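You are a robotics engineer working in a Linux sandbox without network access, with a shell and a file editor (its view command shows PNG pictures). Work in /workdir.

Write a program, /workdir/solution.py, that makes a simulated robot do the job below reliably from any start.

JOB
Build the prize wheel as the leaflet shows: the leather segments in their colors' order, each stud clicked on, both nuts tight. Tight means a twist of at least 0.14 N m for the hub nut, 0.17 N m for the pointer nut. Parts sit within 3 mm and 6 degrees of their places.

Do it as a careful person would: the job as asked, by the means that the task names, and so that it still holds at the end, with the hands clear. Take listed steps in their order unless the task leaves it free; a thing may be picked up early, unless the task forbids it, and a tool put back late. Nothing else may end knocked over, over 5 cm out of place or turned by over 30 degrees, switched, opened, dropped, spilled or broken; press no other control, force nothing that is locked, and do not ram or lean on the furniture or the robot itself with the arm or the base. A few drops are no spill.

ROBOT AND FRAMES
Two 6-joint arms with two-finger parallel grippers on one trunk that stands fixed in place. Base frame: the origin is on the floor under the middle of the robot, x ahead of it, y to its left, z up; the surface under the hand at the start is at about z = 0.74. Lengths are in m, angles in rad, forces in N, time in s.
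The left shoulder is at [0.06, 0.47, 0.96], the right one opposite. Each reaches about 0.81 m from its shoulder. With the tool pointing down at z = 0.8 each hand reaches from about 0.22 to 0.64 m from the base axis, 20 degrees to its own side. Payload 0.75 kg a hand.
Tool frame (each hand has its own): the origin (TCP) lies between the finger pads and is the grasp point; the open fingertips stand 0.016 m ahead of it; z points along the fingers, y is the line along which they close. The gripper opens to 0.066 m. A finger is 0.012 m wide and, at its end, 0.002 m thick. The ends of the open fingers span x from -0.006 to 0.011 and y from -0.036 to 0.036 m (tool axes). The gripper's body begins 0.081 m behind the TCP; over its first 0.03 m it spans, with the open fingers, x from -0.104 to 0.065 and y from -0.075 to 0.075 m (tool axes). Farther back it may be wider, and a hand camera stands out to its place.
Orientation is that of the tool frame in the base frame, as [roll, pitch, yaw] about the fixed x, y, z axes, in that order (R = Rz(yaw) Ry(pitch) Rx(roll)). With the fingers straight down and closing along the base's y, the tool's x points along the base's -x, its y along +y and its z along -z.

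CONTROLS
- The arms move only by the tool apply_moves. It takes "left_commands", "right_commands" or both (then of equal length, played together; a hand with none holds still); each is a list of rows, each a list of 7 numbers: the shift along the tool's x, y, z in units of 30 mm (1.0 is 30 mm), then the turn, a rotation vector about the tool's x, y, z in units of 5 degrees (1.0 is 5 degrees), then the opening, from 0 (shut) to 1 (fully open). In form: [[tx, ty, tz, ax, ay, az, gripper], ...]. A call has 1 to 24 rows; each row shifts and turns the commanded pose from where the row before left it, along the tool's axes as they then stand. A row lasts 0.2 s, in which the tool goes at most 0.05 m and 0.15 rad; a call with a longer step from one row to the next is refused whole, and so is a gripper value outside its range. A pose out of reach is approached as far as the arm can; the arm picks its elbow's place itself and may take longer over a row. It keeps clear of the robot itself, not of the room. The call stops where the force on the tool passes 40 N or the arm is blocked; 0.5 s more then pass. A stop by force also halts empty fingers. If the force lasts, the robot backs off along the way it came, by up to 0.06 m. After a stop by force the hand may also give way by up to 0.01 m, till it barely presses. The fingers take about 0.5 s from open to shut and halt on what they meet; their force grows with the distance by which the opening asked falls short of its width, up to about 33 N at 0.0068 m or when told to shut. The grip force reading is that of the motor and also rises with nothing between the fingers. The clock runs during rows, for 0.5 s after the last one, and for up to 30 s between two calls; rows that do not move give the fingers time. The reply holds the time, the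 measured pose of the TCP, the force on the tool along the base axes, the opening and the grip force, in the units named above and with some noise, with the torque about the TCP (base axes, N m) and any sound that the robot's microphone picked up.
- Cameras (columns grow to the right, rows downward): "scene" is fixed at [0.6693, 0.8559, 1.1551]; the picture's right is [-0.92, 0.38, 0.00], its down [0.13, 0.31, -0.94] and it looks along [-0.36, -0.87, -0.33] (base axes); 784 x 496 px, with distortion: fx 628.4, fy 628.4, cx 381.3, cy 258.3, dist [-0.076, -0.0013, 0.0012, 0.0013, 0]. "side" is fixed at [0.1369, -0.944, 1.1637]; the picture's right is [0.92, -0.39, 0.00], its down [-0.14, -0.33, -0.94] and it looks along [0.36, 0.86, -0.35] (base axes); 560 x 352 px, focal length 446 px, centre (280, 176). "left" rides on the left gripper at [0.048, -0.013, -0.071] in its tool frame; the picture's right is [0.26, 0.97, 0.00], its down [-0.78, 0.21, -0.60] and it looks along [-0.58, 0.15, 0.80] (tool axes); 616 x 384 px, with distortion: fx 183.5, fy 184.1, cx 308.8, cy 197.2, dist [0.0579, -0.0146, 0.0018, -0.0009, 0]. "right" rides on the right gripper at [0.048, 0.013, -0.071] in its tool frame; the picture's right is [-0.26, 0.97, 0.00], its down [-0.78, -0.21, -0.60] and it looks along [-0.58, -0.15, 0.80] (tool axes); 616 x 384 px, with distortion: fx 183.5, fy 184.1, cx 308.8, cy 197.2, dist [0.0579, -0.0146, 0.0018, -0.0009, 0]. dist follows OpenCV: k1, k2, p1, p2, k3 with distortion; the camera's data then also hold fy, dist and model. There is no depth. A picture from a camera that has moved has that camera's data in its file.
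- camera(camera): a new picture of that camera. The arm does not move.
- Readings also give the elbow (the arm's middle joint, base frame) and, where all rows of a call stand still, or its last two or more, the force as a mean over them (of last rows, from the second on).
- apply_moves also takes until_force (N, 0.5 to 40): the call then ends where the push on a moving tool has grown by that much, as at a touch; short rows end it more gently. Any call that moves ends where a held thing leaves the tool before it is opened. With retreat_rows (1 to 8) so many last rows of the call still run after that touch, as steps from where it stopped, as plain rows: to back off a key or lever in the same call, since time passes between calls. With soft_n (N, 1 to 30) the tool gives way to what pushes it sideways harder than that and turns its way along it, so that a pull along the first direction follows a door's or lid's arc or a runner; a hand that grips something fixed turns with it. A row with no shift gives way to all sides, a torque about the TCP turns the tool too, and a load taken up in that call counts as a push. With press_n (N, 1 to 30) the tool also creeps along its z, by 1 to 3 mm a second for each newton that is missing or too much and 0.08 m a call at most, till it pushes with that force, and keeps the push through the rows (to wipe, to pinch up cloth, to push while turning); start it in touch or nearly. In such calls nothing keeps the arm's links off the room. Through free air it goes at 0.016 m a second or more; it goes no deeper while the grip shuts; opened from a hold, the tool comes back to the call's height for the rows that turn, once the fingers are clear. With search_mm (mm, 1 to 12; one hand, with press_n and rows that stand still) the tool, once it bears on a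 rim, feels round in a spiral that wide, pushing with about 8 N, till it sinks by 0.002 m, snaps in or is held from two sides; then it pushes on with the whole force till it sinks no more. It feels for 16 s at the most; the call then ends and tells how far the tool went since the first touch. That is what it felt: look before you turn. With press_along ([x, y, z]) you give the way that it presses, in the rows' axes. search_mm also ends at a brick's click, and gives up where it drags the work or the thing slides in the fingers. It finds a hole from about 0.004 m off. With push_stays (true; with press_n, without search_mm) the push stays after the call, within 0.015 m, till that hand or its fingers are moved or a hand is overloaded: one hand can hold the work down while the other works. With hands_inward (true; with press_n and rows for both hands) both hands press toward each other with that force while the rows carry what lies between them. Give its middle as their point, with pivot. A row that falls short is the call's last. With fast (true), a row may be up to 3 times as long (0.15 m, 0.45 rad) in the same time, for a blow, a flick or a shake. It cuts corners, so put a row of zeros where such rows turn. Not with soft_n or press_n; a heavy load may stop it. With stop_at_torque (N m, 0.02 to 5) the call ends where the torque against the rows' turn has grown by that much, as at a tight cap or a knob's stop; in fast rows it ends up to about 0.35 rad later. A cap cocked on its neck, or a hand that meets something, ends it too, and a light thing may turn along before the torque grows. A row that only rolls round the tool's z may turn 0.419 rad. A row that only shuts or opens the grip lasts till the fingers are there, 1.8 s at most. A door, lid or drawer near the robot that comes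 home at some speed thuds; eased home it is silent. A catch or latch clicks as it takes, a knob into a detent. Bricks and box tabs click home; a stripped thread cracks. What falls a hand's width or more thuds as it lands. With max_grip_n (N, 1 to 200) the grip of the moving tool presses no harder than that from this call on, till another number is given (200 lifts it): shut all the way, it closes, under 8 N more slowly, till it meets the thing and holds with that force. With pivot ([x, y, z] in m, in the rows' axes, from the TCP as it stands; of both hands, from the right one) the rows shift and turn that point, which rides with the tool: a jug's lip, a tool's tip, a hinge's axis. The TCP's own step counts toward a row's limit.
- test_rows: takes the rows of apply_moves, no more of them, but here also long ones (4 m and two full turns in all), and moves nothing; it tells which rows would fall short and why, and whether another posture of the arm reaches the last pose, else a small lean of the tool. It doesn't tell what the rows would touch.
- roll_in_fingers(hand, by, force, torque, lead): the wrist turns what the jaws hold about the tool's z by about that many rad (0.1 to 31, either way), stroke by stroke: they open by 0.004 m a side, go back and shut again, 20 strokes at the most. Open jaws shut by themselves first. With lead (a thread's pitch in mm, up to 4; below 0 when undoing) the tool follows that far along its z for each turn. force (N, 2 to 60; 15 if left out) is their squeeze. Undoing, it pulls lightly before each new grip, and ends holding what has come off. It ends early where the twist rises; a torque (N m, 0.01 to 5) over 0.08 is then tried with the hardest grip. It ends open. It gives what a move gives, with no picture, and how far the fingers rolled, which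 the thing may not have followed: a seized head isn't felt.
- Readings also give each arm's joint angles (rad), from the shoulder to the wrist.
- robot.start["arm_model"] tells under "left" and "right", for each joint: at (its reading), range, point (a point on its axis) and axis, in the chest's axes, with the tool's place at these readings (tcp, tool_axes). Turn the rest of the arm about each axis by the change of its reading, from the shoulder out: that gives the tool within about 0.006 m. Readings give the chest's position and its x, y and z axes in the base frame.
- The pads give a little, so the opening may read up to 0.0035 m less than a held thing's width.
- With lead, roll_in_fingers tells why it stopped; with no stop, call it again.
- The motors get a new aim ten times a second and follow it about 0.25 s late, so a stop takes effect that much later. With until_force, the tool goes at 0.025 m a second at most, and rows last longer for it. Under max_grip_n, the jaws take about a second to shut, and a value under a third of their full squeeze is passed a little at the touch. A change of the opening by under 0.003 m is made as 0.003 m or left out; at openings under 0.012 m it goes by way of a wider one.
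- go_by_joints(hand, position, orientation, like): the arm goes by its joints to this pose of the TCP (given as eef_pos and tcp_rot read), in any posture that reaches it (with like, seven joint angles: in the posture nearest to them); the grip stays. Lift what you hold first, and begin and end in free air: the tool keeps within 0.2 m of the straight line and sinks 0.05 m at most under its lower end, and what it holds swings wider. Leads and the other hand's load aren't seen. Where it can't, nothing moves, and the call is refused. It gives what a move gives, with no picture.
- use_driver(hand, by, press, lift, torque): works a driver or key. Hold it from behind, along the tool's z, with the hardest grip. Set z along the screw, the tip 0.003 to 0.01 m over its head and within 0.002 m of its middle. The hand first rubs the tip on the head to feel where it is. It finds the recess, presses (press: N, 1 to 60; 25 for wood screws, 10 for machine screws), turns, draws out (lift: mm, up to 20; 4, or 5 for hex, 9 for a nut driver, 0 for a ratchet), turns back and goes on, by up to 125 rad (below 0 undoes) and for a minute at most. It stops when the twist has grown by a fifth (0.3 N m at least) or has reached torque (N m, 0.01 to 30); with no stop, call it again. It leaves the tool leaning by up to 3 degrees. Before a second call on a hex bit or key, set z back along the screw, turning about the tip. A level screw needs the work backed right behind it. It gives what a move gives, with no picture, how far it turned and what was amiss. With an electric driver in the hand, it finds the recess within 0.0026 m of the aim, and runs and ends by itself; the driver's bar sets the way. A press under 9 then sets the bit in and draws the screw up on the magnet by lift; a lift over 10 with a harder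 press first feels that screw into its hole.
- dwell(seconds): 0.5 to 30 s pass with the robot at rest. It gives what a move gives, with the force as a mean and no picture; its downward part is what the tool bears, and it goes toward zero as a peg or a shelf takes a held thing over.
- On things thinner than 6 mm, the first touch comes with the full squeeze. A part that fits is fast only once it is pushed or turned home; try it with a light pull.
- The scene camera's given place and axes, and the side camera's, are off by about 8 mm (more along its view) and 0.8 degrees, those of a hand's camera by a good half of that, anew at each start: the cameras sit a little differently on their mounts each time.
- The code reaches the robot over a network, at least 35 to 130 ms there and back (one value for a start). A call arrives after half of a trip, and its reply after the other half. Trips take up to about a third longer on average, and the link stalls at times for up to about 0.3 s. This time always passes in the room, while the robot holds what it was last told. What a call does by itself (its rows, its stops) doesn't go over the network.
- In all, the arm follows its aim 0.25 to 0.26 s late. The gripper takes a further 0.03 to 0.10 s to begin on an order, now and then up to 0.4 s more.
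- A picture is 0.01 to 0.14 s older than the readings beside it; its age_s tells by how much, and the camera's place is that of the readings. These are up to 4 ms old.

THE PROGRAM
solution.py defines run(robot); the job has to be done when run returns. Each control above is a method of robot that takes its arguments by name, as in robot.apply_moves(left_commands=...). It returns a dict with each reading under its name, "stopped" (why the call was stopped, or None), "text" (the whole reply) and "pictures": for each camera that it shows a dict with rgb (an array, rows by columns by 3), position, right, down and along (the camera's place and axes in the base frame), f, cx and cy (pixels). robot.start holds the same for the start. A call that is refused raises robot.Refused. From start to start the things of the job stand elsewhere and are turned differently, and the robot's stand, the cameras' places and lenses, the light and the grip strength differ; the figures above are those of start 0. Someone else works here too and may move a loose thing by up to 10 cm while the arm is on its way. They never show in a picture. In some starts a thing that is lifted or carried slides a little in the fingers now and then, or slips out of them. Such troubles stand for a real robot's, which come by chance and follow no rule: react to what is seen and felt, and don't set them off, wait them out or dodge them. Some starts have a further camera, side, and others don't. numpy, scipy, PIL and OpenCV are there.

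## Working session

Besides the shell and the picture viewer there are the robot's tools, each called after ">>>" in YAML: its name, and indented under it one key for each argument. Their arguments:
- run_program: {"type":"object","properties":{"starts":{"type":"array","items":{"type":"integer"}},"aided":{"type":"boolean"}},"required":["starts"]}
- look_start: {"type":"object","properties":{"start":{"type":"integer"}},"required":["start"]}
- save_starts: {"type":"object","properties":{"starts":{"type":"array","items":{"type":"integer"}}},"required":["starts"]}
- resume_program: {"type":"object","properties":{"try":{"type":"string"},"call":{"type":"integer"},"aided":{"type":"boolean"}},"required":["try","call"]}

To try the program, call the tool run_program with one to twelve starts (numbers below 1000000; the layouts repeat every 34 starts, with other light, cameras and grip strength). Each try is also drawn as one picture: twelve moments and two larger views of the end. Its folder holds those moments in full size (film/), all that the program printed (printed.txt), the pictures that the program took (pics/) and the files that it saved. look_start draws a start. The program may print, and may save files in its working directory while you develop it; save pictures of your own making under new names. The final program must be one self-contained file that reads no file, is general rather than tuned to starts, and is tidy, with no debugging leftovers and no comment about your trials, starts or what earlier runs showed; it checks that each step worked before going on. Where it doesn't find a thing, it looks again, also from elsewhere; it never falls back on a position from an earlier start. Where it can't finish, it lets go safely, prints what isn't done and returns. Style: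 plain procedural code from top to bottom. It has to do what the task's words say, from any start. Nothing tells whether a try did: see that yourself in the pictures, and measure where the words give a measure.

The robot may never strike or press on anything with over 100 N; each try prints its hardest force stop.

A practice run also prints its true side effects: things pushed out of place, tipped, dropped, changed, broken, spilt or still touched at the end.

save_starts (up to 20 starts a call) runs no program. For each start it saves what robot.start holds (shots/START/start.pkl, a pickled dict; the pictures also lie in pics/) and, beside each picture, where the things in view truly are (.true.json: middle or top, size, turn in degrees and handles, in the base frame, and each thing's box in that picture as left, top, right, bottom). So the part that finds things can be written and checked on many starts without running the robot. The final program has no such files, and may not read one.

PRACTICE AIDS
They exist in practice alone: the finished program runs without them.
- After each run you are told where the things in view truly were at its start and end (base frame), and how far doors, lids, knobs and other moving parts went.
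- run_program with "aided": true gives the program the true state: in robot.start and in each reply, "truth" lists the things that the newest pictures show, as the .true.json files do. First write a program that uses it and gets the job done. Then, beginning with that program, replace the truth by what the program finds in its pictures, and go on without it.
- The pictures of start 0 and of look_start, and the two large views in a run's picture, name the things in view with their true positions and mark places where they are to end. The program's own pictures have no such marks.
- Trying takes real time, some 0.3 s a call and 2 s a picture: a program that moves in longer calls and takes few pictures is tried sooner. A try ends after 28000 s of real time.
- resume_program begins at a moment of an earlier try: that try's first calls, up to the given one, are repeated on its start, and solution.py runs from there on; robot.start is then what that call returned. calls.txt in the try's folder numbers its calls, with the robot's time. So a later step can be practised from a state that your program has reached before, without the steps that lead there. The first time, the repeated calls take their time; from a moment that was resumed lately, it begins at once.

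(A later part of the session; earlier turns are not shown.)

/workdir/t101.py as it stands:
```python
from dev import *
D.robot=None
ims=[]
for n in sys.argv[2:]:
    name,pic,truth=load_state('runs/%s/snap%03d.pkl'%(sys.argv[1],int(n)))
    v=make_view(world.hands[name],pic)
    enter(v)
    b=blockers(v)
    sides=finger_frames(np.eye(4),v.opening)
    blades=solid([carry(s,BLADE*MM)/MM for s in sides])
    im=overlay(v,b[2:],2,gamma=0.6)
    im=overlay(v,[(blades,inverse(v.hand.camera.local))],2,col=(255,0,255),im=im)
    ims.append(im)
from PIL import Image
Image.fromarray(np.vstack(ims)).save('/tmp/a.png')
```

```bash
cd /workdir; cat src/c_edges.py src/d_search.py src/e_survey.py
```

```text
# ---------------------------------------------------------------- fitting shapes to pictures

def make_view(hand, picture):
    """A picture without its distortion, with the arm's state when it was taken."""
    lens = np.array([[picture['f'], 0, picture['cx']], [0, picture.get('fy', picture['f']), picture['cy']], [0, 0, 1]])
    maps = cv2.initUndistortRectifyMap(lens, np.asarray(picture.get('dist', np.zeros(5)), float), None, lens,
                                       picture['rgb'].shape[1::-1], cv2.CV_32FC1)
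    rgb = cv2.remap(picture['rgb'].astype(np.float32), *maps, cv2.INTER_CUBIC, borderMode=cv2.BORDER_REPLICATE)
    inside = cv2.remap(np.ones(rgb.shape[:2], np.uint8), *maps, cv2.INTER_NEAREST)
    tool = inverse(hand.shoulder) @ camera_reading(picture) @ inverse(hand.mount)
    return Record(hand=hand, joints=joints_for(hand.side, tool), opening=hand.opening, lens=lens,
                  rgb=cv2.GaussianBlur(rgb, (0, 0), 0.5), inside=cv2.erode(inside, np.ones((5, 5)), borderValue=0) > 0,
                  colours=None)


def enter(view):
    """Puts the arm of the estimate where it was for a view."""
    set_joints(view.hand, view.joints)
    view.hand.opening = view.opening


def project(view, points):
    """The pixels of points that are given in the camera's axes."""
    return (points / np.maximum(points[..., 2:], 1e-3)) @ view.lens[:2].T


def finger_frames(tool, opening):
    return [tool @ pose(side * opening / 2 * Y, np.diag([1, side, 1])) for side in (1, -1)]


def blockers(view, skip=()):
    """The fingers and all known things, as shapes and frames in the camera's axes."""
    to_camera = inverse(place(view.hand.camera))
    found = [(FINGER, frame) for frame in finger_frames(inverse(view.hand.camera.local), view.opening)]
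    return found + [(thing.shape, to_camera @ place(thing)) for thing in world.things.values() if thing not in skip]


def near_rays(eye, rays, ball):
    along = np.clip(rays @ (ball.middle - eye) / np.square(rays).sum(1), 0, 1)
    return norm(eye + along[:, None] * rays - ball.middle) < ball.radius + 3 * MM


def hidden(points, bodies, margin):
    """Which points the bodies, grown by a margin, hide from the camera."""
    result = np.zeros(len(points), bool)
    for shape, frame in bodies:
        eye, rays = -frame[:3, 3] @ frame[:3, :3], points @ frame[:3, :3]
        if not near_rays(eye, rays, shape).any():
            continue
        for hull in shape.hulls:
            near = near_rays(eye, rays, hull)
            slope = rays[near] @ hull.planes[:, :3].T + 1e-12
            reach = (margin - hull.planes[:, 3] - hull.planes[:, :3] @ eye) / slope
            result[near] |= np.where(slope < 0, reach, 0).max(1) < np.where(slope > 0, reach, 1).min(1).clip(max=0.995)
    return result


def visible_edges(view, shape, frame, others):
    """Points along the edges of a shape that the view shows, and the edges' directions."""
    eye = -frame[:3, 3] @ frame[:3, :3]
    facing = np.einsum('ej,ekj->ek', eye - shape.ends[:, 0], shape.normals) > 0
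    ends = shape.ends[(facing[:, 0] != facing[:, 1]) | (facing[:, 0] & shape.sharp)]
    span = ends[:, 1] - ends[:, 0]
    lengths = norm(np.cross(span, ends[:, 0] - eye)) / norm(ends - eye).prod(1) * view.lens[0, 0]
    totals = np.cumsum(lengths)
    stations = np.arange(0.5, totals[-1], max(1.5, totals[-1] / 600))
    edge = np.searchsorted(totals, stations)
    points = ends[edge, 1] - span[edge] * ((totals[edge] - stations) / lengths[edge])[:, None]
    seen = carry(frame, points)
    column, row = np.clip(project(view, seen).round(), 0, np.array(view.inside.shape[::-1]) - 1).astype(int).T
    keep = view.inside[row, column] & (seen[:, 2] > 0.02)
    own = ~hidden(seen, [(shape, frame)], -0.15 * MM)
    keep &= own
    keep[keep] = ~hidden(seen[keep], others, 0.0)
    return points[keep], span[edge][keep], keep.sum() / max(own.sum(), 1)


def find_edges(view, pixels, across, reach):
    """How far along `across` the picture has an edge near each pixel, and how strong it is."""
    steps = np.arange(-reach - 1, reach + 1.01, 0.5)
    line = pixels[:, None] + steps[:, None] * across[:, None]
    along = (across @ [[0, 1], [-1, 0]])[:, None]
    profile = sum(cv2.remap(view.rgb, (line + shift * along).astype(np.float32), None, cv2.INTER_CUBIC,
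                            borderMode=cv2.BORDER_REPLICATE) for shift in (-0.8, 0, 0.8)) / 3
    slope = norm(profile[:, 2:] - profile[:, :-2])
    before, here, after = slope[:, :-2], slope[:, 1:-1], slope[:, 2:]
    merit = ((here >= before) & (here > after)) * np.minimum(here, 40) * np.exp(-1.5 * (steps[2:-2] / reach) ** 2)
    best = np.arange(len(pixels)), merit.argmax(1)
    bend = np.minimum(before[best] - 2 * here[best] + after[best], -1e-6)
    offset = np.clip(0.25 * (before[best] - after[best]) / bend, -0.5, 0.5)
    return steps[2:-2][best[1]] + offset, here[best] * (merit[best] > 0)


def edge_rows(view, frame, points, spans):
    """The pixels of edge points, the directions across the edges, and how far nudges move them that way."""
    seen = carry(frame, points)
    pixels = project(view, seen)
    tangents = project(view, carry(frame, points + 1e-3 * spans)) - pixels
    across = tangents @ [[0, 1], [-1, 0]] / (norm(tangents)[:, None] + 1e-12)
    pull = (across @ view.lens[:2] - (across * pixels).sum(1)[:, None] * Z) / seen[:, 2:] @ frame[:3, :3]
    return pixels, across, np.c_[pull, np.cross(points, pull)]


def fit_shape(view, shape, frame, expected, doubt, others, reaches):
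    """Moves a shape, given in the camera's axes, onto the picture's edges; doubt is expected's covariance."""
    stiffness = np.linalg.inv(doubt + 1e-12 * np.eye(6))
    for reach in reaches:
        points, spans, shown = visible_edges(view, shape, frame, others)
        if len(points) < 10:
            return None
        pixels, across, rows = edge_rows(view, frame, points, spans)
        offsets, strengths = find_edges(view, pixels, across, reach)
        step = np.zeros(6)
        for _ in range(4):
            weights = np.minimum(strengths / 20, 1) ** 2 / (1 + ((offsets - rows @ step) / (0.35 * reach)) ** 2)
            weights *= 1 / (0.3 * reach) ** 2 / (3 + len(points) / 40)
            step = np.linalg.solve(rows.T @ (rows * weights[:, None]) + stiffness,
                                   rows.T @ (weights * offsets) + stiffness @ gap(frame, expected))
        frame, offsets = nudge(frame, step), offsets - rows @ step
    packed = np.linalg.qr(np.c_[rows, offsets] * np.sqrt(weights)[:, None], mode='r')[:6]
    score = np.mean(np.minimum(strengths / 12, 1) / (1 + (offsets / 0.8) ** 4))
    return Record(frame=frame, rows=packed[:, :6], misses=packed[:, 6], score=score, shown=shown, count=len(points))


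def absorb(view, thing, sighting):
    """Lets the filter learn from a fitted shape, unless it contradicts what is known."""
    camera = view.hand.camera
    expected = inverse(place(camera)) @ place(thing)
    period = 2 * np.pi / thing.shape.symmetry if thing.shape.symmetry else 1e-3
    turn = pose(rotation=spin(round(heading((inverse(sighting.frame) @ expected)[:, 0]) / period) * period * Z))
    rows = sighting.rows @ adjoint(turn) @ relative_sway(thing, camera)
    misses = sighting.misses - sighting.rows @ adjoint(turn) @ gap(sighting.frame @ turn, expected)
    # Blur changes a thing's apparent size, so that tells little about a small thing's distance.
    ray = carry(sighting.frame, thing.shape.middle) @ sighting.frame[:3, :3]
    blur = sighting.rows[:, :3] @ ray * 0.2 * MM / thing.shape.radius
    scaling = np.linalg.inv(np.linalg.cholesky(np.eye(6) + np.outer(blur, blur)))
    rows, misses = scaling @ rows, scaling @ misses
    surprise = misses @ np.linalg.solve(rows @ world.covariance @ rows.T + np.eye(6), misses)
    if surprise < 60:
        correct(rows, misses)
    return surprise < 60


def track(view, thing, least_score=0.0):
    """Fits a known thing where it is expected. Tells whether the view bears it out, or None if it can't tell."""
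    riders = [other for other in world.things.values() if other.parent is thing and thing.kind == 'disc']
    shape = thing.shape
    if riders:
        shape = solid([hull.points / MM for hull in shape.hulls]
                      + [carry(rider.local, rider.shape.points) / MM for rider in riders])
    expected = inverse(place(view.hand.camera)) @ place(thing)
    rows = relative_sway(thing, view.hand.camera)
    doubt = rows @ world.covariance @ rows.T
    others = blockers(view, [thing] + riders)
    points, spans, shown = visible_edges(view, shape, expected, others)
    if len(points) < 15 or shown < 0.3 and len(points) < 80:
        return None
    sizes, axes = np.linalg.eigh(doubt)
    root = axes * np.sqrt(sizes.clip(0))
    effects = edge_rows(view, expected, points, spans)[2] @ root
    ways = np.linalg.svd(effects, full_matrices=False)[2]
    moves = np.percentile(abs(effects @ ways.T), 90, axis=0)
    reaches = [reach for reach in (9, 6, 4) if reach < 2.5 * norm(moves)] + [3, 2, 1.5]
    starts = [nudge(expected, root @ way * side * pixels / move) for pixels in (7, 14, 21, 28) for side in (1, -1)
              for way, move in zip(ways[:3], moves) if pixels < 2.2 * move]
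    best = None
    for start in [expected] + starts[:12]:
        fit = fit_shape(view, shape, start, expected, doubt, others, reaches)
        if fit and (best is None or fit.score > best.score):
            best = fit
        if best and best.score > 0.85:
            break
    thing.score = best.score if best else 0.0
    least_score = max(least_score, 0.45 if riders or thing.kind == 'stud' else 0.55)
    return bool(thing.score > least_score and absorb(view, thing, best))


# ---------------------------------------------------------------- finding parts by their colour

# Brightness, red over green and green over blue, as logarithms relative to the mat: mean and Cholesky factor.
COLOURS = {
    'mat': ((-0.01, 0.00, 0.00), (0.097, -0.001, 0.015, 0.001, -0.001, 0.015)),
    'wood': ((0.03, 0.29, 0.48), (0.171, -0.032, 0.035, -0.047, 0.049, 0.054)),
    'slate': ((-0.57, -0.04, 0.04), (0.362, 0.035, 0.033, 0.023, -0.001, 0.021)),
    'brown': ((-0.51, 0.39, 0.41), (0.318, -0.008, 0.070, -0.002, 0.106, 0.058)),
    'silver': ((-0.01, 0.09, 0.07), (0.482, -0.006, 0.068, 0.028, 0.027, 0.033)),
    'orange': ((-0.33, 0.73, 0.57), (0.383, -0.065, 0.113, -0.042, 0.174, 0.087)),
    'red': ((-0.72, 1.09, 0.12), (0.390, -0.131, 0.205, 0.019, 0.021, 0.036)),
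    'green': ((-0.64, -0.38, 0.45), (0.387, 0.083, 0.103, -0.031, -0.071, 0.041)),
    'black': ((-1.10, 0.14, 0.08), (0.442, 0.003, 0.045, 0.027, 0.021, 0.036)),
    'yellow': ((-0.38, 0.35, 1.22), (0.294, -0.013, 0.045, -0.130, 0.110, 0.220)),
    'blue': ((-0.53, -0.23, -0.34), (0.341, 0.064, 0.088, 0.043, 0.066, 0.034)),
    'cream': ((0.16, 0.17, 0.28), (0.311, -0.008, 0.036, -0.001, 0.017, 0.025)),
}


def tones_of(view):
    return np.log(cv2.GaussianBlur(view.rgb, (0, 0), 0.6).clip(0) + 8) @ np.float32(
        [[1 / 3, 1, 0], [1 / 3, -1, 1], [1 / 3, 0, -1]])


def mat_tone(tones, rough):
    """The mat's colour among some pixels, of which the darker ones show shadows or the plinth."""
    alike = tones[(abs(tones - rough) < [0.5, 0.05, 0.05]).all(-1)]
    if len(alike) < 1500:
        return rough
    return np.median(alike[alike[:, 0] > np.percentile(alike[:, 0], 80) - 0.2], 0)


def learn_cast(views):
    """Learns how the mat looks to a camera from the middle of the work area."""
    tones, grid = [], np.dstack(np.meshgrid(np.arange(330, 580, 3), np.arange(-250, 250, 3), [MAT / MM])) * MM
    for view in views:
        enter(view)
        seen = carry(inverse(place(view.hand.camera)), grid)
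        pixels = project(view, seen).astype(np.float32)
        shown = cv2.remap(open_pixels(view, blockers(view), 9), pixels, None, cv2.INTER_NEAREST) > 0
        tones.append(cv2.remap(tones_of(view), pixels, None, cv2.INTER_NEAREST)[shown & (seen[..., 2] > 0.02)])
    tones = np.vstack(tones)
    views[0].hand.mat_tone = mat_tone(tones, np.median(tones[tones[:, 0] > np.median(tones[:, 0])], 0))


def colour_map(view):
    """The name of each pixel's colour."""
    if view.colours is None:
        tones = tones_of(view)
        tones -= mat_tone(tones[view.inside], view.hand.mat_tone)
        glaring, unclipped = view.rgb[..., 0] > 245, tones.copy()
        unclipped[glaring, 0] = 0.2
        unclipped[glaring, 1] = np.maximum(tones[glaring, 1], 0.6 * tones[glaring, 2])
        costs = []
        for mean, spread in COLOURS.values():
            factor = np.zeros((3, 3), np.float32)
            factor[np.tril_indices(3)] = spread
            scaled = (np.array([tones, unclipped]) - np.float32(mean)) @ np.linalg.inv(factor).T
            costs.append(np.einsum('hijk,hijk->hij', scaled, scaled).min(0) / 2 + np.log(factor.diagonal()).sum())
        view.colours = np.argmin(costs, 0).astype(np.uint8)
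    return view.colours


def paint(view, shape, frame, canvas, corner=(0, 0)):
    """Fills a shape's silhouette into a part of the picture."""
    for hull in shape.hulls:
        seen = carry(frame, hull.points)
        if seen[:, 2].max() > 0.01:
            pixels = (project(view, seen) - corner).clip(-8000, 8000)
            cv2.fillConvexPoly(canvas, cv2.convexHull((pixels * 4).astype(np.int32)), 1, cv2.LINE_8, 2)
    return canvas


def spot(view, pixels, height):
    """Where the rays of pixels meet a level plane, and how deep in the picture that is."""
    camera = place(view.hand.camera)
    rays = (pixels - view.lens[:2, 2]) / view.lens.diagonal()[:2] @ camera[:3, :2].T + camera[:3, 2]
    depth = (height - camera[2, 3]) / np.minimum(rays[..., 2], -1e-3)
    return camera[:3, 3] + depth[..., None] * rays, depth


def pixel_grid(view):
    return np.dstack(np.indices(view.inside.shape, np.float32)[::-1])


def disk(size):
    return cv2.getStructuringElement(cv2.MORPH_ELLIPSE, (size, size))


def open_pixels(view, bodies, margin):
    """The mask of the pixels that none of the bodies covers."""
    taken = (~view.inside).astype(np.uint8)
    for body in bodies:
        paint(view, *body, taken)
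    return 1 - cv2.dilate(taken, disk(margin))


def on_mat(points, margin=0.0):
    """Whether points lie over the mat, at least a margin inside its edge."""
    return (abs(carry(inverse(place(world.things['mat'])), points)[..., :2]) < MAT_SIZE / 2 - margin).all(-1)


def wheel():
    """The big parts that show where the wheel stands, the lowest first."""
    return [thing for thing in map(world.things.get, ('plinth', 'disc', *SEGMENTS, 'cover'))
            if thing and (thing.mounted or thing.kind == 'plinth')]


def mounted(kind):
    return [thing for thing in world.things.values() if thing.kind == kind and thing.mounted]


def floor_height(points):
    """The height of what lies under points: the table, the mat or a part of the wheel."""
    if 'mat' not in world.things:
        return MAT
    heights = np.where(on_mat(points), MAT, TABLE)
    for thing in wheel():
        frame, slab = place(thing), thing.shape.hulls[0]
        near = thing.sure & (norm((points - carry(frame, slab.middle))[..., :2]) < slab.radius)
        if near.any():
            inner = carry(inverse(frame), points[near]) * [1, 1, 0] + slab.middle[2] * Z
            inside = (inner @ slab.planes[:, :3].T + slab.planes[:, 3]).max(-1) < 0
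            heights[near] = np.where(inside, round(frame[2, 3] + 2 * slab.middle[2], 3), heights[near])
    return heights[()]


def in_work_area(points):
    """Leaves out what lies beyond the table or far from the mat."""
    inside = (points[..., 0] > 0.17) & (points[..., 0] < 0.82) & (abs(points[..., 1]) < 0.78)
    if 'mat' in world.things:
        offset = points - place(world.things['mat'])[:3, 3]
        inside &= (offset[..., 0] > -MAT_SIZE[0] / 2 - 0.05) & (abs(offset[..., 1]) < 0.58)
    return inside


def stances(kind, tumbled):
    """The ways in which a part may rest, as rotations."""
    symmetry = SHAPES[kind].symmetry
    yaws = np.arange(0, 360 / symmetry, 15) * DEG if symmetry else [0]
    found = [spin(yaw * Z) for yaw in yaws]
    if tumbled and kind in ('bush', 'post', 'hub nut'):
        found += [spin(yaw * Z) @ spin(90 * DEG * Y) for yaw in np.arange(0, 360, 22.5) * DEG]
    if tumbled and kind == 'hub nut':
        found.append(spin(np.pi * X))
    return found


def rested(shape, rotation, point):
    """The pose of a shape that lies with its middle over a point."""
    position = point - rotation @ shape.middle
    position[2] = floor_height(point) - (shape.points @ rotation[2]).min()
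    return pose(position, rotation)


def resting_doubt(shape, frame, shift=0.03, turn=0.4):
    """The covariance of a part's pose that its resting on the mat or the table leaves."""
    outline = carry(frame, shape.points)
    if 'mat' not in world.things:
        height, tilt = 5 * MM, 0.03
    elif outline[:, 2].min() > MAT + 0.01:
        height, tilt = 6 * MM, 0.25
    elif on_mat(carry(frame, shape.middle), 6 * MM) or not on_mat(outline, -4 * MM).any():
        height, tilt = 0.3 * MM, 0.003
    else:
        height, tilt = 6 * MM, 0.15
    if abs(wrap(lean(frame), 90 * DEG)) > 5 * DEG:
        tilt = 0.15
    axes = adjoint(inverse(frame) @ pose(carry(frame, shape.middle)))
    return axes @ np.diag(np.square([shift, shift, height, tilt, tilt, turn])) @ axes.T


def cover_blob(view, shape, rotation, point, blob, free, corner):
    """Slides a shape's silhouette onto a patch of colour. Gives how well they agree, and the pose."""
    to_camera = inverse(place(view.hand.camera))
    for _ in range(4):
        frame = rested(shape, rotation, point)
        full = paint(view, shape, to_camera @ frame, np.zeros_like(blob), corner)
        size = 2 * int(2 + 0.15 * np.sqrt(np.count_nonzero(full))) + 1
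        near = cv2.dilate(full, np.ones((size, size))) & blob
        own, other = cv2.moments(full & free), cv2.moments(near)
        if min(own['m00'], other['m00']) < 12:
            return 0.0, frame
        centres = np.array([[m['m10'] / m['m00'], m['m01'] / m['m00']] for m in (own, other)]) + corner
        point = point + np.diff(spot(view, centres, carry(frame, shape.middle)[2])[0], axis=0)[0]
    shared = np.count_nonzero(full & near)
    return shared / (own['m00'] + other['m00'] - shared), frame


def patch_of(view, colour, scale, radius):
    """The mask of a colour, with the holes filled that a bore or a gleam leaves in a part of that radius."""
    blob = (colour_map(view) == list(COLOURS).index(colour)).astype(np.uint8)
    blob = cv2.morphologyEx(cv2.morphologyEx(blob, cv2.MORPH_OPEN, np.ones((2, 2))), cv2.MORPH_CLOSE, disk(5))
    holes = cv2.connectedComponents(1 - blob, connectivity=4)[1]
    return blob | (np.bincount(holes.ravel(), scale.ravel() ** -2.0)[holes] < 0.6 * radius ** 2)


def search(view, kind, colour, skip, floor, tumbled, around):
    """The sightings of a kind of part at about a floor's height that the view holds, apart from known things."""
    shape, camera = SHAPES[kind], place(view.hand.camera)
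    others = blockers(view, list(skip) + [world.things.get('mat')])
    free = open_pixels(view, others, 3)
    ground, depth = spot(view, pixel_grid(view), floor + shape.height / 2)
    scale, girth = view.lens[0, 0] / depth, np.ptp(shape.points, axis=0)[:2].min()
    blob = patch_of(view, colour, scale, shape.radius) & free
    thickness = cv2.distanceTransform(blob, cv2.DIST_L2, 5) / scale
    cores = in_work_area(ground) & (norm(ground - camera[:3, 3]) < 1.7 * (camera[2, 3] - MAT))
    cores &= (thickness == cv2.dilate(thickness, disk(7))) & (thickness < 1.5 * shape.radius)
    if around is not None:
        cores &= norm(ground[..., :2] - around[:2]) < 0.04
    found = []
    for _ in range(8):
        row, column = np.unravel_index((thickness * cores).argmax(), cores.shape)
        if not cores[row, column] or thickness[row, column] < 0.25 * girth:
            break
        cores &= norm(ground - ground[row, column]) > shape.radius
        span = int(3 * shape.radius * scale[row, column])
        corner = np.maximum([column - span, row - span], 0)
        window = np.s_[corner[1]:row + span, corner[0]:column + span]
        covers = [cover_blob(view, shape, rotation, ground[row, column], blob[window], free[window], corner)
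                  for rotation in stances(kind, tumbled)]
        covers = [(overlap - 0.2 * (lean(frame) > 0.1), frame) for overlap, frame in covers if overlap > 0.45]
        reaches = [r for r in (12, 9, 6, 4) if r < 0.3 * shape.radius * scale[row, column]] + [3, 2, 2, 1.5]
        fits = []
        for overlap, frame in sorted(covers, key=lambda cover: -cover[0])[:4]:
            start, rows = inverse(camera) @ frame, adjoint(inverse(frame)) @ sway(view.hand.camera)
            doubt = resting_doubt(shape, frame) + rows @ world.covariance @ rows.T
            fit = fit_shape(view, shape, start, start, doubt, others, reaches)
            if fit and fit.shown > 0.4 and fit.score > 0.5:
                fit.view, fit.rest, fit.point = view, frame, carry(camera @ fit.frame, shape.middle)
                fit.merit = fit.score + 0.5 * overlap + 0.2 * fit.shown
                fits.append(fit)
        found += sorted(fits, key=lambda fit: -fit.merit)[:1]
    return found


CELL = 4 * MM
SEGMENTS = ('blue', 'cream', 'red', 'green', 'black', 'yellow')
STUDS = tuple(f'stud {number}' for number in range(1, 7))
PARTS = {'plinth': ('plinth', 'slate'), 'disc': ('disc', 'brown'), **{name: ('segment', name) for name in SEGMENTS},
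         'cover': ('cover', 'silver'), 'bush': ('bush', 'silver'), 'arrow': ('arrow', 'orange'),
         'post': ('post', 'brown'), 'hub nut': ('hub nut', 'black'), 'pointer nut': ('pointer nut', None),
         **{name: ('stud', None) for name in STUDS}}


def find_camera_mount(views):
    """Learns how a camera sits on its gripper from the fingers in its pictures."""
    view = Record(**vars(views[0]))
    view.rgb = np.percentile([other.rgb for other in views], 75, axis=0).astype(np.float32)
    camera, sides = view.hand.camera, finger_frames(np.eye(4), view.opening)
    blades = solid([carry(side, BLADE * MM) / MM for side in sides])
    blades.sharp[:] = False
    root, tool = solid([KNUCKLE * [1.1, 1, 1], FINGER_ROOT]), inverse(camera.local)
    rows, fits = relative_sway(view.hand.wobble, camera), []
    for shift in itertools.product((-6, 0, 6), (-6, 0, 6), range(-24, 25, 6)):
        fit = Record(frame=pose(np.array(shift) * MM) @ tool)
        for reaches in ((12, 9, 6, 4), (4, 3, 2, 1.5)):
            fit = fit and fit_shape(view, blades, fit.frame, tool, rows @ world.covariance @ rows.T,
                                    [(root, fit.frame @ side) for side in sides], reaches)
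        fits.append(fit)
    fit = max((fit for fit in fits if fit and fit.count > 200), key=lambda fit: fit.score)
    log('mount', '%.2f' % fit.score, fit.count, mmdeg(gap(view.hand.mount, inverse(fit.frame))))
    if fit.score > 0.7:
        correct(0.5 * fit.rows @ rows, 0.5 * (fit.misses - fit.rows @ gap(fit.frame, tool)))


def find_mat(views):
    """Enters the mat where its outline holds the most of its own colour and the least of the table's."""
    corner, votes = np.array([0, -0.8]), np.zeros((250, 400), np.float32)
    for view in views:
        enter(view)
        ground = spot(view, pixel_grid(view), MAT)[0]
        near = view.inside & in_work_area(ground) & (norm(ground - place(view.hand.camera)[:3, 3]) < 0.45)
        for colour, vote in ((0, 1), (1, -1)):
            shown = cv2.erode((colour_map(view) == colour).astype(np.uint8), disk(3)) > 0
            cells = ((ground[shown & near, :2] - corner) / CELL).astype(int)
            votes[cells[:, 0], cells[:, 1]] += vote
    choices = []
    for yaw in range(-15, 16):
        turn = cv2.getRotationMatrix2D((200, 125), yaw, 1)
        square_on = cv2.warpAffine(votes.clip(-1, 1), turn, (400, 250), flags=cv2.WARP_INVERSE_MAP)
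        _, merit, _, centre = cv2.minMaxLoc(cv2.blur(square_on, (MAT_SIZE[::-1] / CELL).astype(int) | 1))
        position = ((turn @ [*centre, 1])[::-1] + 0.5) * CELL + corner
        choices.append((merit, pose([*position, TABLE], spin(yaw * DEG * Z))))
    merit, frame = max(choices, key=lambda choice: choice[0])
    if merit < 0.2:
        raise Trouble('the mat is not to be seen')
    mat = put_thing('mat', 'mat', frame, np.diag(np.square([6 * MM, 6 * MM, 0.1 * MM, 1e-4, 1e-4, 0.012])))
    for view in views:
        enter(view)
        track(view, mat)


def find_leaflet(views):
    """Enters the leaflet, behind the mat, where its rim shows as paper and the table round it does not."""
    rim = [(4, y, 7) for y in range(-200, 201, 20)]
    rim += [(0.577 * z, y, z) for z in range(10, 100, 10) for y in (-203, 203)]
    table = [(-8, y, 0) for y in range(-200, 201, 20)] + [(x, y, 0) for x in range(0, 27, 3) for y in (-222, 222)]
    frames = place(world.things['mat']) @ [pose([x * MM, y * MM, 0], spin(yaw * DEG * Z)) for x in range(165, 300, 6)
                                           for y in range(-120, 121, 8) for yaw in range(-16, 17, 2)]
    points = np.einsum('fij,pj->fpi', frames[:, :3, :3], np.array(rim + table) * MM) + frames[:, None, :3, 3]
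    votes, weights = np.zeros((2, *points.shape[:2]))
    for view in views:
        enter(view)
        paper = np.isin(colour_map(view), [list(COLOURS).index(name) for name in ('silver', 'cream', 'black')])
        seen = carry(inverse(place(view.hand.camera)), points)
        pixels = project(view, seen).astype(np.float32)
        shown = cv2.remap(open_pixels(view, blockers(view), 5), pixels, None, cv2.INTER_NEAREST)
        weight = shown * (seen[..., 2] > 0.02) / norm(seen) ** 2
        weights += weight
        votes += weight * cv2.remap(2 * np.float32(paper) - 1, pixels, None, cv2.INTER_LINEAR)
    merits = votes / (weights + 1) @ np.repeat([1, -1], len(rim))
    put_thing('leaflet', 'leaflet', frames[merits.argmax()], np.zeros((6, 6)))
    log('leaflet', merits.max() / len(rim) / 2, (inverse(place(world.things['mat'])) @ frames[merits.argmax()])[:2, 3])


def find_part(name, views, floor=MAT, tumbled=False, around=None):
    """Searches views for a part and enters it where it shows best. Tells whether it was found."""
    kind, colour = PARTS[name]
    skip = [world.things.get(name)] + [thing for thing in wheel() if floor > MAT and PARTS[thing.name][1] != colour]
    found = []
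    for view in views:
        enter(view)
        found += search(view, kind, colour, skip, floor, tumbled, around)
    groups = [sorted((fit for fit in found if norm(fit.point - first.point) < doubt_of_place(first)),
                     key=lambda fit: -fit.merit) for first in found]
    for hand in world.hands.values():
        recall(hand)
    group = max(groups, key=lambda fits: fits[0].merit + 0.1 * (fits[1].merit if fits[1:] else 0), default=None)
    if group is None or group[0].merit < 1.15:
        return False
    thing = put_thing(name, kind, group[0].rest, resting_doubt(SHAPES[kind], group[0].rest))
    for fit in group:
        if fit.merit > max(1.15, group[0].merit - 0.3):
            enter(fit.view)
            absorb(fit.view, thing, fit)
            recall(fit.view.hand)
    return True


def match_part(name, views, point):
    """Enters a small part as close views show it near a point. Tells whether it is there."""
    kind = PARTS[name][0]
    frame, merit = match_stance(views, SHAPES[kind], point, [world.things.get(name)])
    log('match', name, '%.2f lean %.0f' % (merit, lean(frame) / DEG), ((carry(frame, SHAPES[kind].middle) - point) * 1e3).round(1))
    if merit > 0.42:
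        thing = put_thing(name, kind, frame, resting_doubt(SHAPES[kind], frame, 2 * MM, 0.15))
        for view in views:
            enter(view)
            track(view, thing)
    recall(views[0].hand)
    return merit > 0.42


def doubt_of_place(fit):
    return 0.012 if 'mat' in world.things else 0.05


def study(views):
    """Works out the arms' errors, the mat and all parts from a round of pictures."""
    for hand in world.hands.values():
        own = [view for view in views if view.hand is hand]
        find_camera_mount(own)
        learn_cast(own)
    large = [name for name, (kind, _) in PARTS.items() if kind not in CIRCLES]
    for name in large:
        find_part(name, views)
    find_mat(views)
    find_leaflet(views)
    for name in large:
        if find_part(name, views):
            world.things[name].sure = True
    for kind in CIRCLES:
        for name, point in zip([name for name in PARTS if PARTS[name][0] == kind], round_spots(views, kind, [])):
            frame = rested(SHAPES[kind], np.eye(3), point)
            put_thing(name, kind, frame, resting_doubt(SHAPES[kind], frame, 3 * MM))
```

```bash
cd /workdir; python3 t101.py 038_start333 295 296 297 && cp /tmp/a.png /tmp/b.png
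```

```text
(no output)
```

View /tmp/b.png

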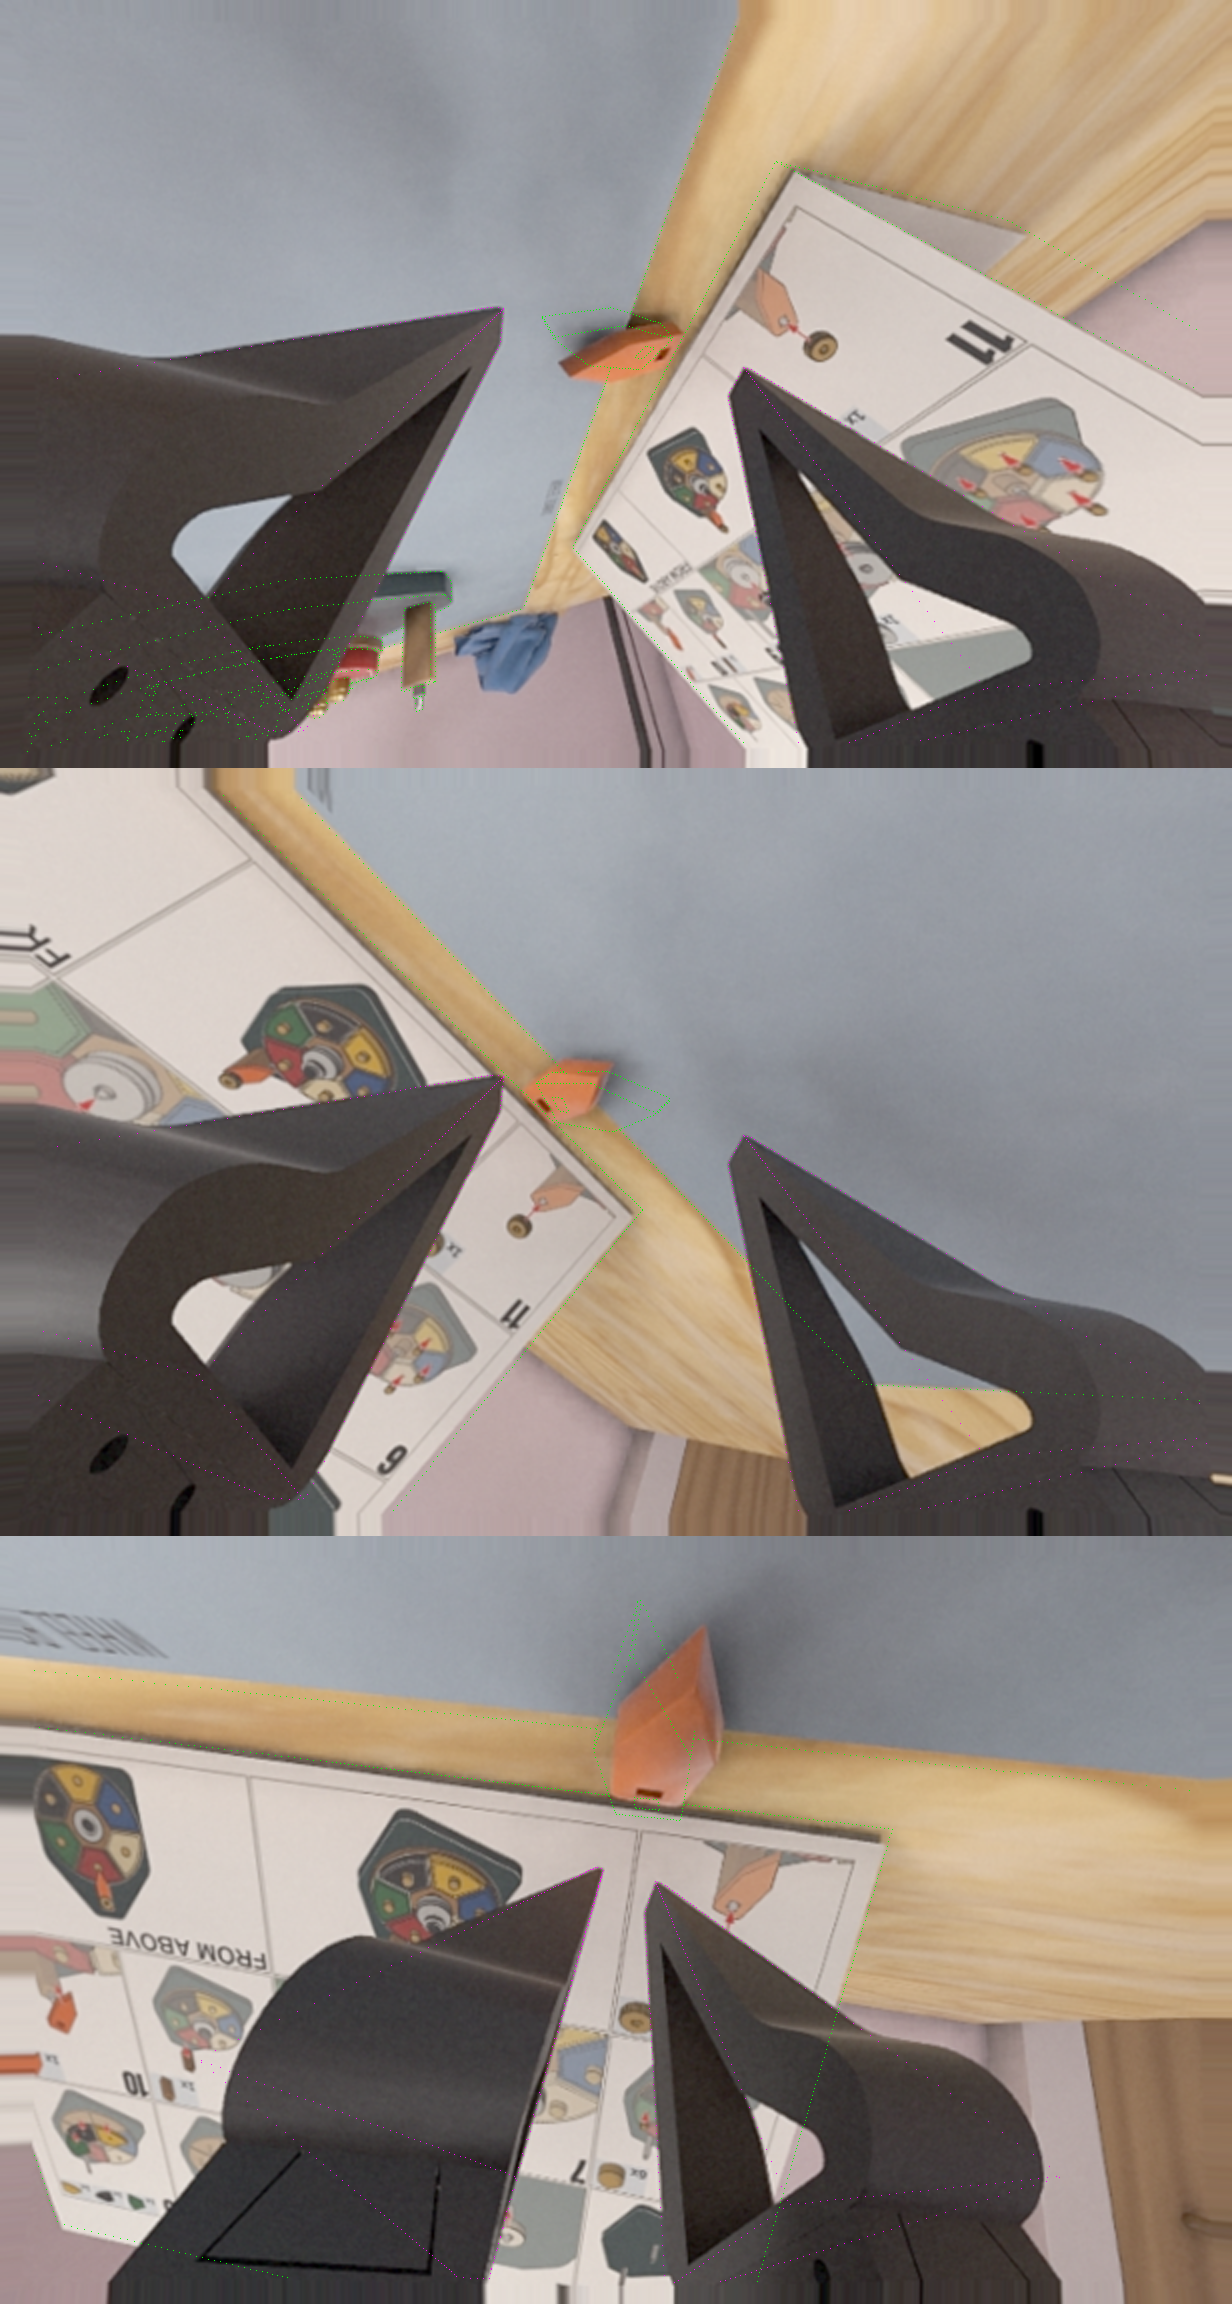

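```bash
cd /workdir; cat dev.py | head -80; cat src/a_geometry.py | sed -n 1,211p
```

```text
import os,glob,pickle,sys
os.environ['OMP_NUM_THREADS']='1';os.environ['OPENBLAS_NUM_THREADS']='1'
exec(compile(''.join(open(f).read() for f in sorted(glob.glob('/workdir/src/*.py'))+['/workdir/hooks.py']),'core','exec'))
cv2.setNumThreads(1)
from camutil import grid,save
np.set_printoptions(precision=3,suppress=True,linewidth=200)
START0=pickle.load(open('/workdir/shots/0/start.pkl','rb'))
def overlay(view,bodies,k=2,others=None,col=(0,255,0),im=None,gamma=1):
    if im is None: im=cv2.resize((255*(view.rgb.clip(0,255)/255)**gamma).astype(np.uint8),None,fx=k,fy=k,interpolation=cv2.INTER_CUBIC)
    for i,(shape,frame) in enumerate(bodies):
        p,_,_=visible_edges(view,shape,frame,bodies[:i]+bodies[i+1:] if others is None else others)
        for u in project(view,carry(frame,p)):
            a=np.round((u+0.5)*k-0.5).astype(int)
            if 0<=a[1]<im.shape[0] and 0<=a[0]<im.shape[1]: im[a[1],a[0]]=col
    return im
def logview(l):
    h=world.hands[l['cam']];h.opening=l['r'][l['cam']+'_grip_width'];return make_view(h,l['pic'])
def truth_err(T,quiet=False):
    out=[]
    for t in T:
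        w=t['name'].split();n=w[0] if 'segment' in w else w[-1]
        c=[x for k,x in world.things.items() if k.split()[0]==n]
        if not c: out.append(n+':MISSING');continue
        th=min(c,key=lambda x:norm(carry(place(x),x.shape.middle)-t['centre']));F=place(th);e=(carry(F,th.shape.middle)-t['centre'])*1e3
        out.append('%s(%.0f %.0f %.0f%s)'%(n,*e,' t%.0f/%d'%(lean(F)/DEG,t['tilt']) if t['tilt'] or lean(F)>2*DEG else ''))
    return ' '.join(out)
def scene(view,k=1,**kw):
    enter(view);b=blockers(view);return overlay(view,b,k,**kw)
RUNS25=[137,139,140,141,146,148,153,157,159,162,166,167]
def load25(s):
    D.robot=None
    views,low,close,studs,shift=load_state(f'/workdir/runs/025_start{s}/data.pkl')
    for v in views+low+[v for c in close for v in c[2]]: v.rgb=v.rgb.astype(np.float32)
    return views,low,close,studs,shift
def crop_at(v,point,k=3,half=24,bodies=(),gamma=0.8):
    enter(v);C=inverse(place(v.hand.camera));u=project(v,carry(C,point)).round().astype(int)
    im=overlay(v,[(s,C@F) for s,F in bodies],k,others=blockers(v,[t for t in world.things.values() if t.kind=='stud']),gamma=gamma)
    im=np.pad(im,((half*k,half*k),(half*k,half*k),(0,0)))
    if not (0<=u[0]<616 and 0<=u[1]<384): return np.zeros((2*half*k,2*half*k,3),np.uint8)
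    return im[u[1]*k:(u[1]+2*half)*k,u[0]*k:(u[0]+2*half)*k].copy()
"""Builds the prize wheel with two arms, guided by the two hand cameras.

A Kalman filter holds the places of all parts together with the errors of both arms. Every picture
refines it by fitting the parts' edges. Lengths are in metres, except that shapes are written in mm.
"""
import contextlib
import itertools

import cv2
import numpy as np
from scipy.spatial import ConvexHull
from scipy.spatial.transform import Rotation

MM = 0.001
DEG = np.pi / 180
X, Y, Z = np.eye(3)


class Record:
    """Named values."""

    def __init__(self, **values):
        self.__dict__.update(values)


class Trouble(Exception):
    """A step did not work out."""


# ---------------------------------------------------------------- poses (4 x 4 matrices)

def pose(position=(0, 0, 0), rotation=np.eye(3)):
    result = np.eye(4)
    result[:3, :3], result[:3, 3] = rotation, position
    return result


def spin(vector):
    return cv2.Rodrigues(np.asarray(vector, float))[0]


def spin_vector(rotation):
    return Rotation.from_matrix(rotation).as_rotvec()


def inverse(frame):
    return pose(-frame[:3, 3] @ frame[:3, :3], frame[:3, :3].T)


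def carry(frame, points):
    return np.asarray(points) @ frame[:3, :3].T + frame[:3, 3]


def nudge(frame, step):
    """The frame shifted and turned by six numbers in its own axes."""
    return frame @ pose(step[:3], spin(step[3:]))


def gap(start, end):
    """The six numbers that nudge one frame onto another."""
    between = inverse(start) @ end
    return np.r_[between[:3, 3], spin_vector(between[:3, :3])]


def adjoint(frame):
    """Maps a small nudge of a frame to the same motion in the axes the frame is given in."""
    result = np.kron(np.eye(2), frame[:3, :3])
    result[:3, 3:] = np.cross(frame[:3, 3], frame[:3, :3].T).T
    return result


def raised(frame, height):
    return pose(height * Z) @ frame


def turned(frame, angle):
    return frame @ pose(rotation=spin(angle * Z))


def backed(frame, distance):
    return frame @ pose(-distance * Z)


def heading(vector):
    return np.arctan2(vector[1], vector[0])


def wrap(angle, period=2 * np.pi):
    return (angle + period / 2) % period - period / 2


def lean(frame):
    """The angle between a frame's z and the vertical."""
    return np.arccos(np.clip(frame[2, 2], -1, 1))


def norm(vector):
    return np.linalg.norm(vector, axis=-1)


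# ---------------------------------------------------------------- shapes (mm)

def circle(radius, corners=24, x=0.0):
    angles = np.arange(corners) * 2 * np.pi / corners
    return np.c_[x + radius * np.cos(angles), radius * np.sin(angles)]


def mirrored(half):
    return np.array(list(half) + [(x, -y) for x, y in reversed(half)], float)


def square(half, x=0.0):
    return mirrored([(x + half, half), (x - half, half)])


def rounded(outline, radius):
    points = []
    for before, corner, after in zip(np.roll(outline, 1, 0), outline, np.roll(outline, -1, 0)):
        first = heading(corner - before)
        bend = wrap(heading(after - corner) - first)
        centre = corner + spin(first * Z)[:2, :2] @ [-radius * np.tan(bend / 2), radius]
        points += [centre + radius * np.array([np.sin(a), -np.cos(a)]) for a in first + np.linspace(0, bend, 6)]
    return np.array(points)


def level(outline, height):
    return np.c_[outline, np.full(len(outline), height)]


def prism(outline, bottom, top):
    return np.vstack([level(outline, bottom), level(outline, top)])


def lathed(profile, corners=24):
    return np.vstack([level(circle(radius, corners), height) for radius, height in profile])


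def solid(pieces, holes=(), width=0.0, symmetry=0):
    """A shape made of convex pieces, with the rims of its holes as further edges.

    width is the width at which it is gripped, symmetry the number of like turns (0 if round).
    """
    hulls, ends, normals, sharp = [], [], [], []
    for points in pieces:
        points = np.asarray(points, float) * MM
        hull = ConvexHull(points)
        middle = (points.min(0) + points.max(0)) / 2
        hulls.append(Record(points=points[hull.vertices], planes=np.unique(hull.equations.round(7), axis=0),
                            middle=middle, radius=norm(points - middle).max()))
        for face, neighbours in enumerate(hull.neighbors):
            for corner, other in enumerate(neighbours):
                pair = hull.equations[[face, other], :3]
                if other > face and pair[0] @ pair[1] < 0.99999:
                    first, last = points[np.delete(hull.simplices[face], corner)]
                    stops = np.linspace(first, last, int(norm(last - first) / 0.08) + 2)
                    for edge in zip(stops, stops[1:]):
                        ends.append(edge)
                        normals.append(pair)
                        sharp.append(pair[0] @ pair[1] < 0.6)
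    for rim in holes:
        for edge in zip(rim * MM, np.roll(rim, 1, 0) * MM):
            ends.append(edge)
            normals.append([Z if rim[0, 2] > 0 else -Z] * 2)
            sharp.append(True)
    points = np.vstack([hull.points for hull in hulls])
    middle = (points.min(0) + points.max(0)) / 2
    return Record(hulls=hulls, ends=np.array(ends), normals=np.array(normals), sharp=np.array(sharp), points=points,
                  middle=middle, radius=norm(points - middle).max(), height=points[:, 2].max(),
                  width=width * MM, symmetry=symmetry, holes=[rim * MM for rim in holes])


def bored(outline, height, hole, width, symmetry):
    return solid([prism(outline, 0, height)], [level(hole, height), level(hole, 0)], width, symmetry)


TABLE, MAT = 0.740, 0.752
MAT_SIZE = np.array([0.33, 0.84])
PIN_CIRCLE, POINTER_PIN = 66.3 * MM, 125.4 * MM
SEGMENT_ARC = [(91 * np.cos(a) - 66.3, 91 * np.sin(a)) for a in np.linspace(2, 28.1, 7) * DEG]
SHAPES = {
    'mat': solid([prism(mirrored([(165, 420), (-165, 420)]), 0, 12)], symmetry=2),
    'leaflet': solid([[(x, y, z) for x, z in ((-4, 0), (144, 260), (170, 0)) for y in (-215, 215)]], symmetry=1),
    'plinth': solid([prism(rounded(mirrored([(150, 25), (59.6, 95), (-95, 95)]), 19.7), 0, 19.4),
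                     prism(circle(4.8, 12), 19.4, 79.2), prism(circle(2.6, 8), 79.2, 85.5),
                     prism(square(3.65, 125.4), 19.4, 87.3), prism(circle(2.6, 8, 125.4), 87.3, 96)], [], 9.6, 1),
    'bush': bored(circle(19, 36), 16, circle(5.2), 38, 0),
    'disc': solid([prism(circle(93, 72), 0, 7.5), prism(circle(12.7), 7.5, 34)]
                  + [prism(circle(2.85, 10, 66.3), 7.5, 30) @ spin(k * 60 * DEG * Z) for k in range(6)]
                  + [prism(mirrored([(89.2, 1), (42.6, 1)]), 7.5, 11.8) @ spin((k * 60 + 30) * DEG * Z)
                     for k in range(6)], [level(circle(5.3), 34)], 26, 6),
    'segment': bored(mirrored(SEGMENT_ARC + [(-31.3, 16.8)]), 14, circle(3.1, 16), 56, 1),
    'stud': solid([lathed([(7.55, 0), (7.55, 10), (7.2, 11.6), (6.1, 13), (4.4, 14.1), (2.3, 14.9), (0.5, 15.1)], 20)],
                  [level(circle(3.1, 12), 0)], 15),
    'cover': solid([lathed([(26.2, 0), (26.2, 17), (7, 18)], 36)], [level(circle(6), 18), level(circle(6), 0)], 52),
    'hub nut': solid([lathed([(8, 0), (8, 7)], 16), lathed([(15, 7), (15, 18), (11, 22), (4, 24)])], width=30),
    'post': bored(square(10.9), 60, square(4), 22, 4),
    'arrow': bored(mirrored([(58.7, 0.3), (29.7, 12), (-11.3, 11.55)]), 10, square(4), 23.5, 1),
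    'pointer nut': solid([lathed([(7, 0), (7, 7)], 16), lathed([(12.5, 7), (12.5, 13), (11.1, 15.3)], 32)],
                         [level(circle(3.4), 15.3)], 24.5),
}


# One finger in the tool's axes, with y counted outward from its pad.
BLADE = np.array([(-1.2, 0.1, 16), (8.9, 0.1, 16), (-1.2, 2.1, 16), (8.9, 2.1, 16),
                  (-27.1, 7.2, -57), (12, 7.2, -57), (-27.1, 11.8, -57), (25, 28.7, -57)])
KNUCKLE = np.array([(x + 17.5, y, z - 49.7) for x, z in circle(10.5, 10) for y in (7, 27)])
FINGER_ROOT = np.array([(x, y, z) for x, z in ((-28, -57), (24, -57), (-32, -81), (36, -81)) for y in (7, 28)])
CUBE = np.array(list(itertools.product((-1, 1), repeat=3)))
FINGER = solid([(piece[:, None] + 0.9 * CUBE).reshape(-1, 3) for piece in (BLADE, KNUCKLE, FINGER_ROOT)])
BODY = np.array([(x, y, z) for x in (-104, 65) for y in (-75, 75) for z in (-81, -130)])
GRIPPER_CORNERS = np.vstack([BODY, [(x, y, 16) for x in (-2, 9) for y in (-36, 36)]]) * MM
```

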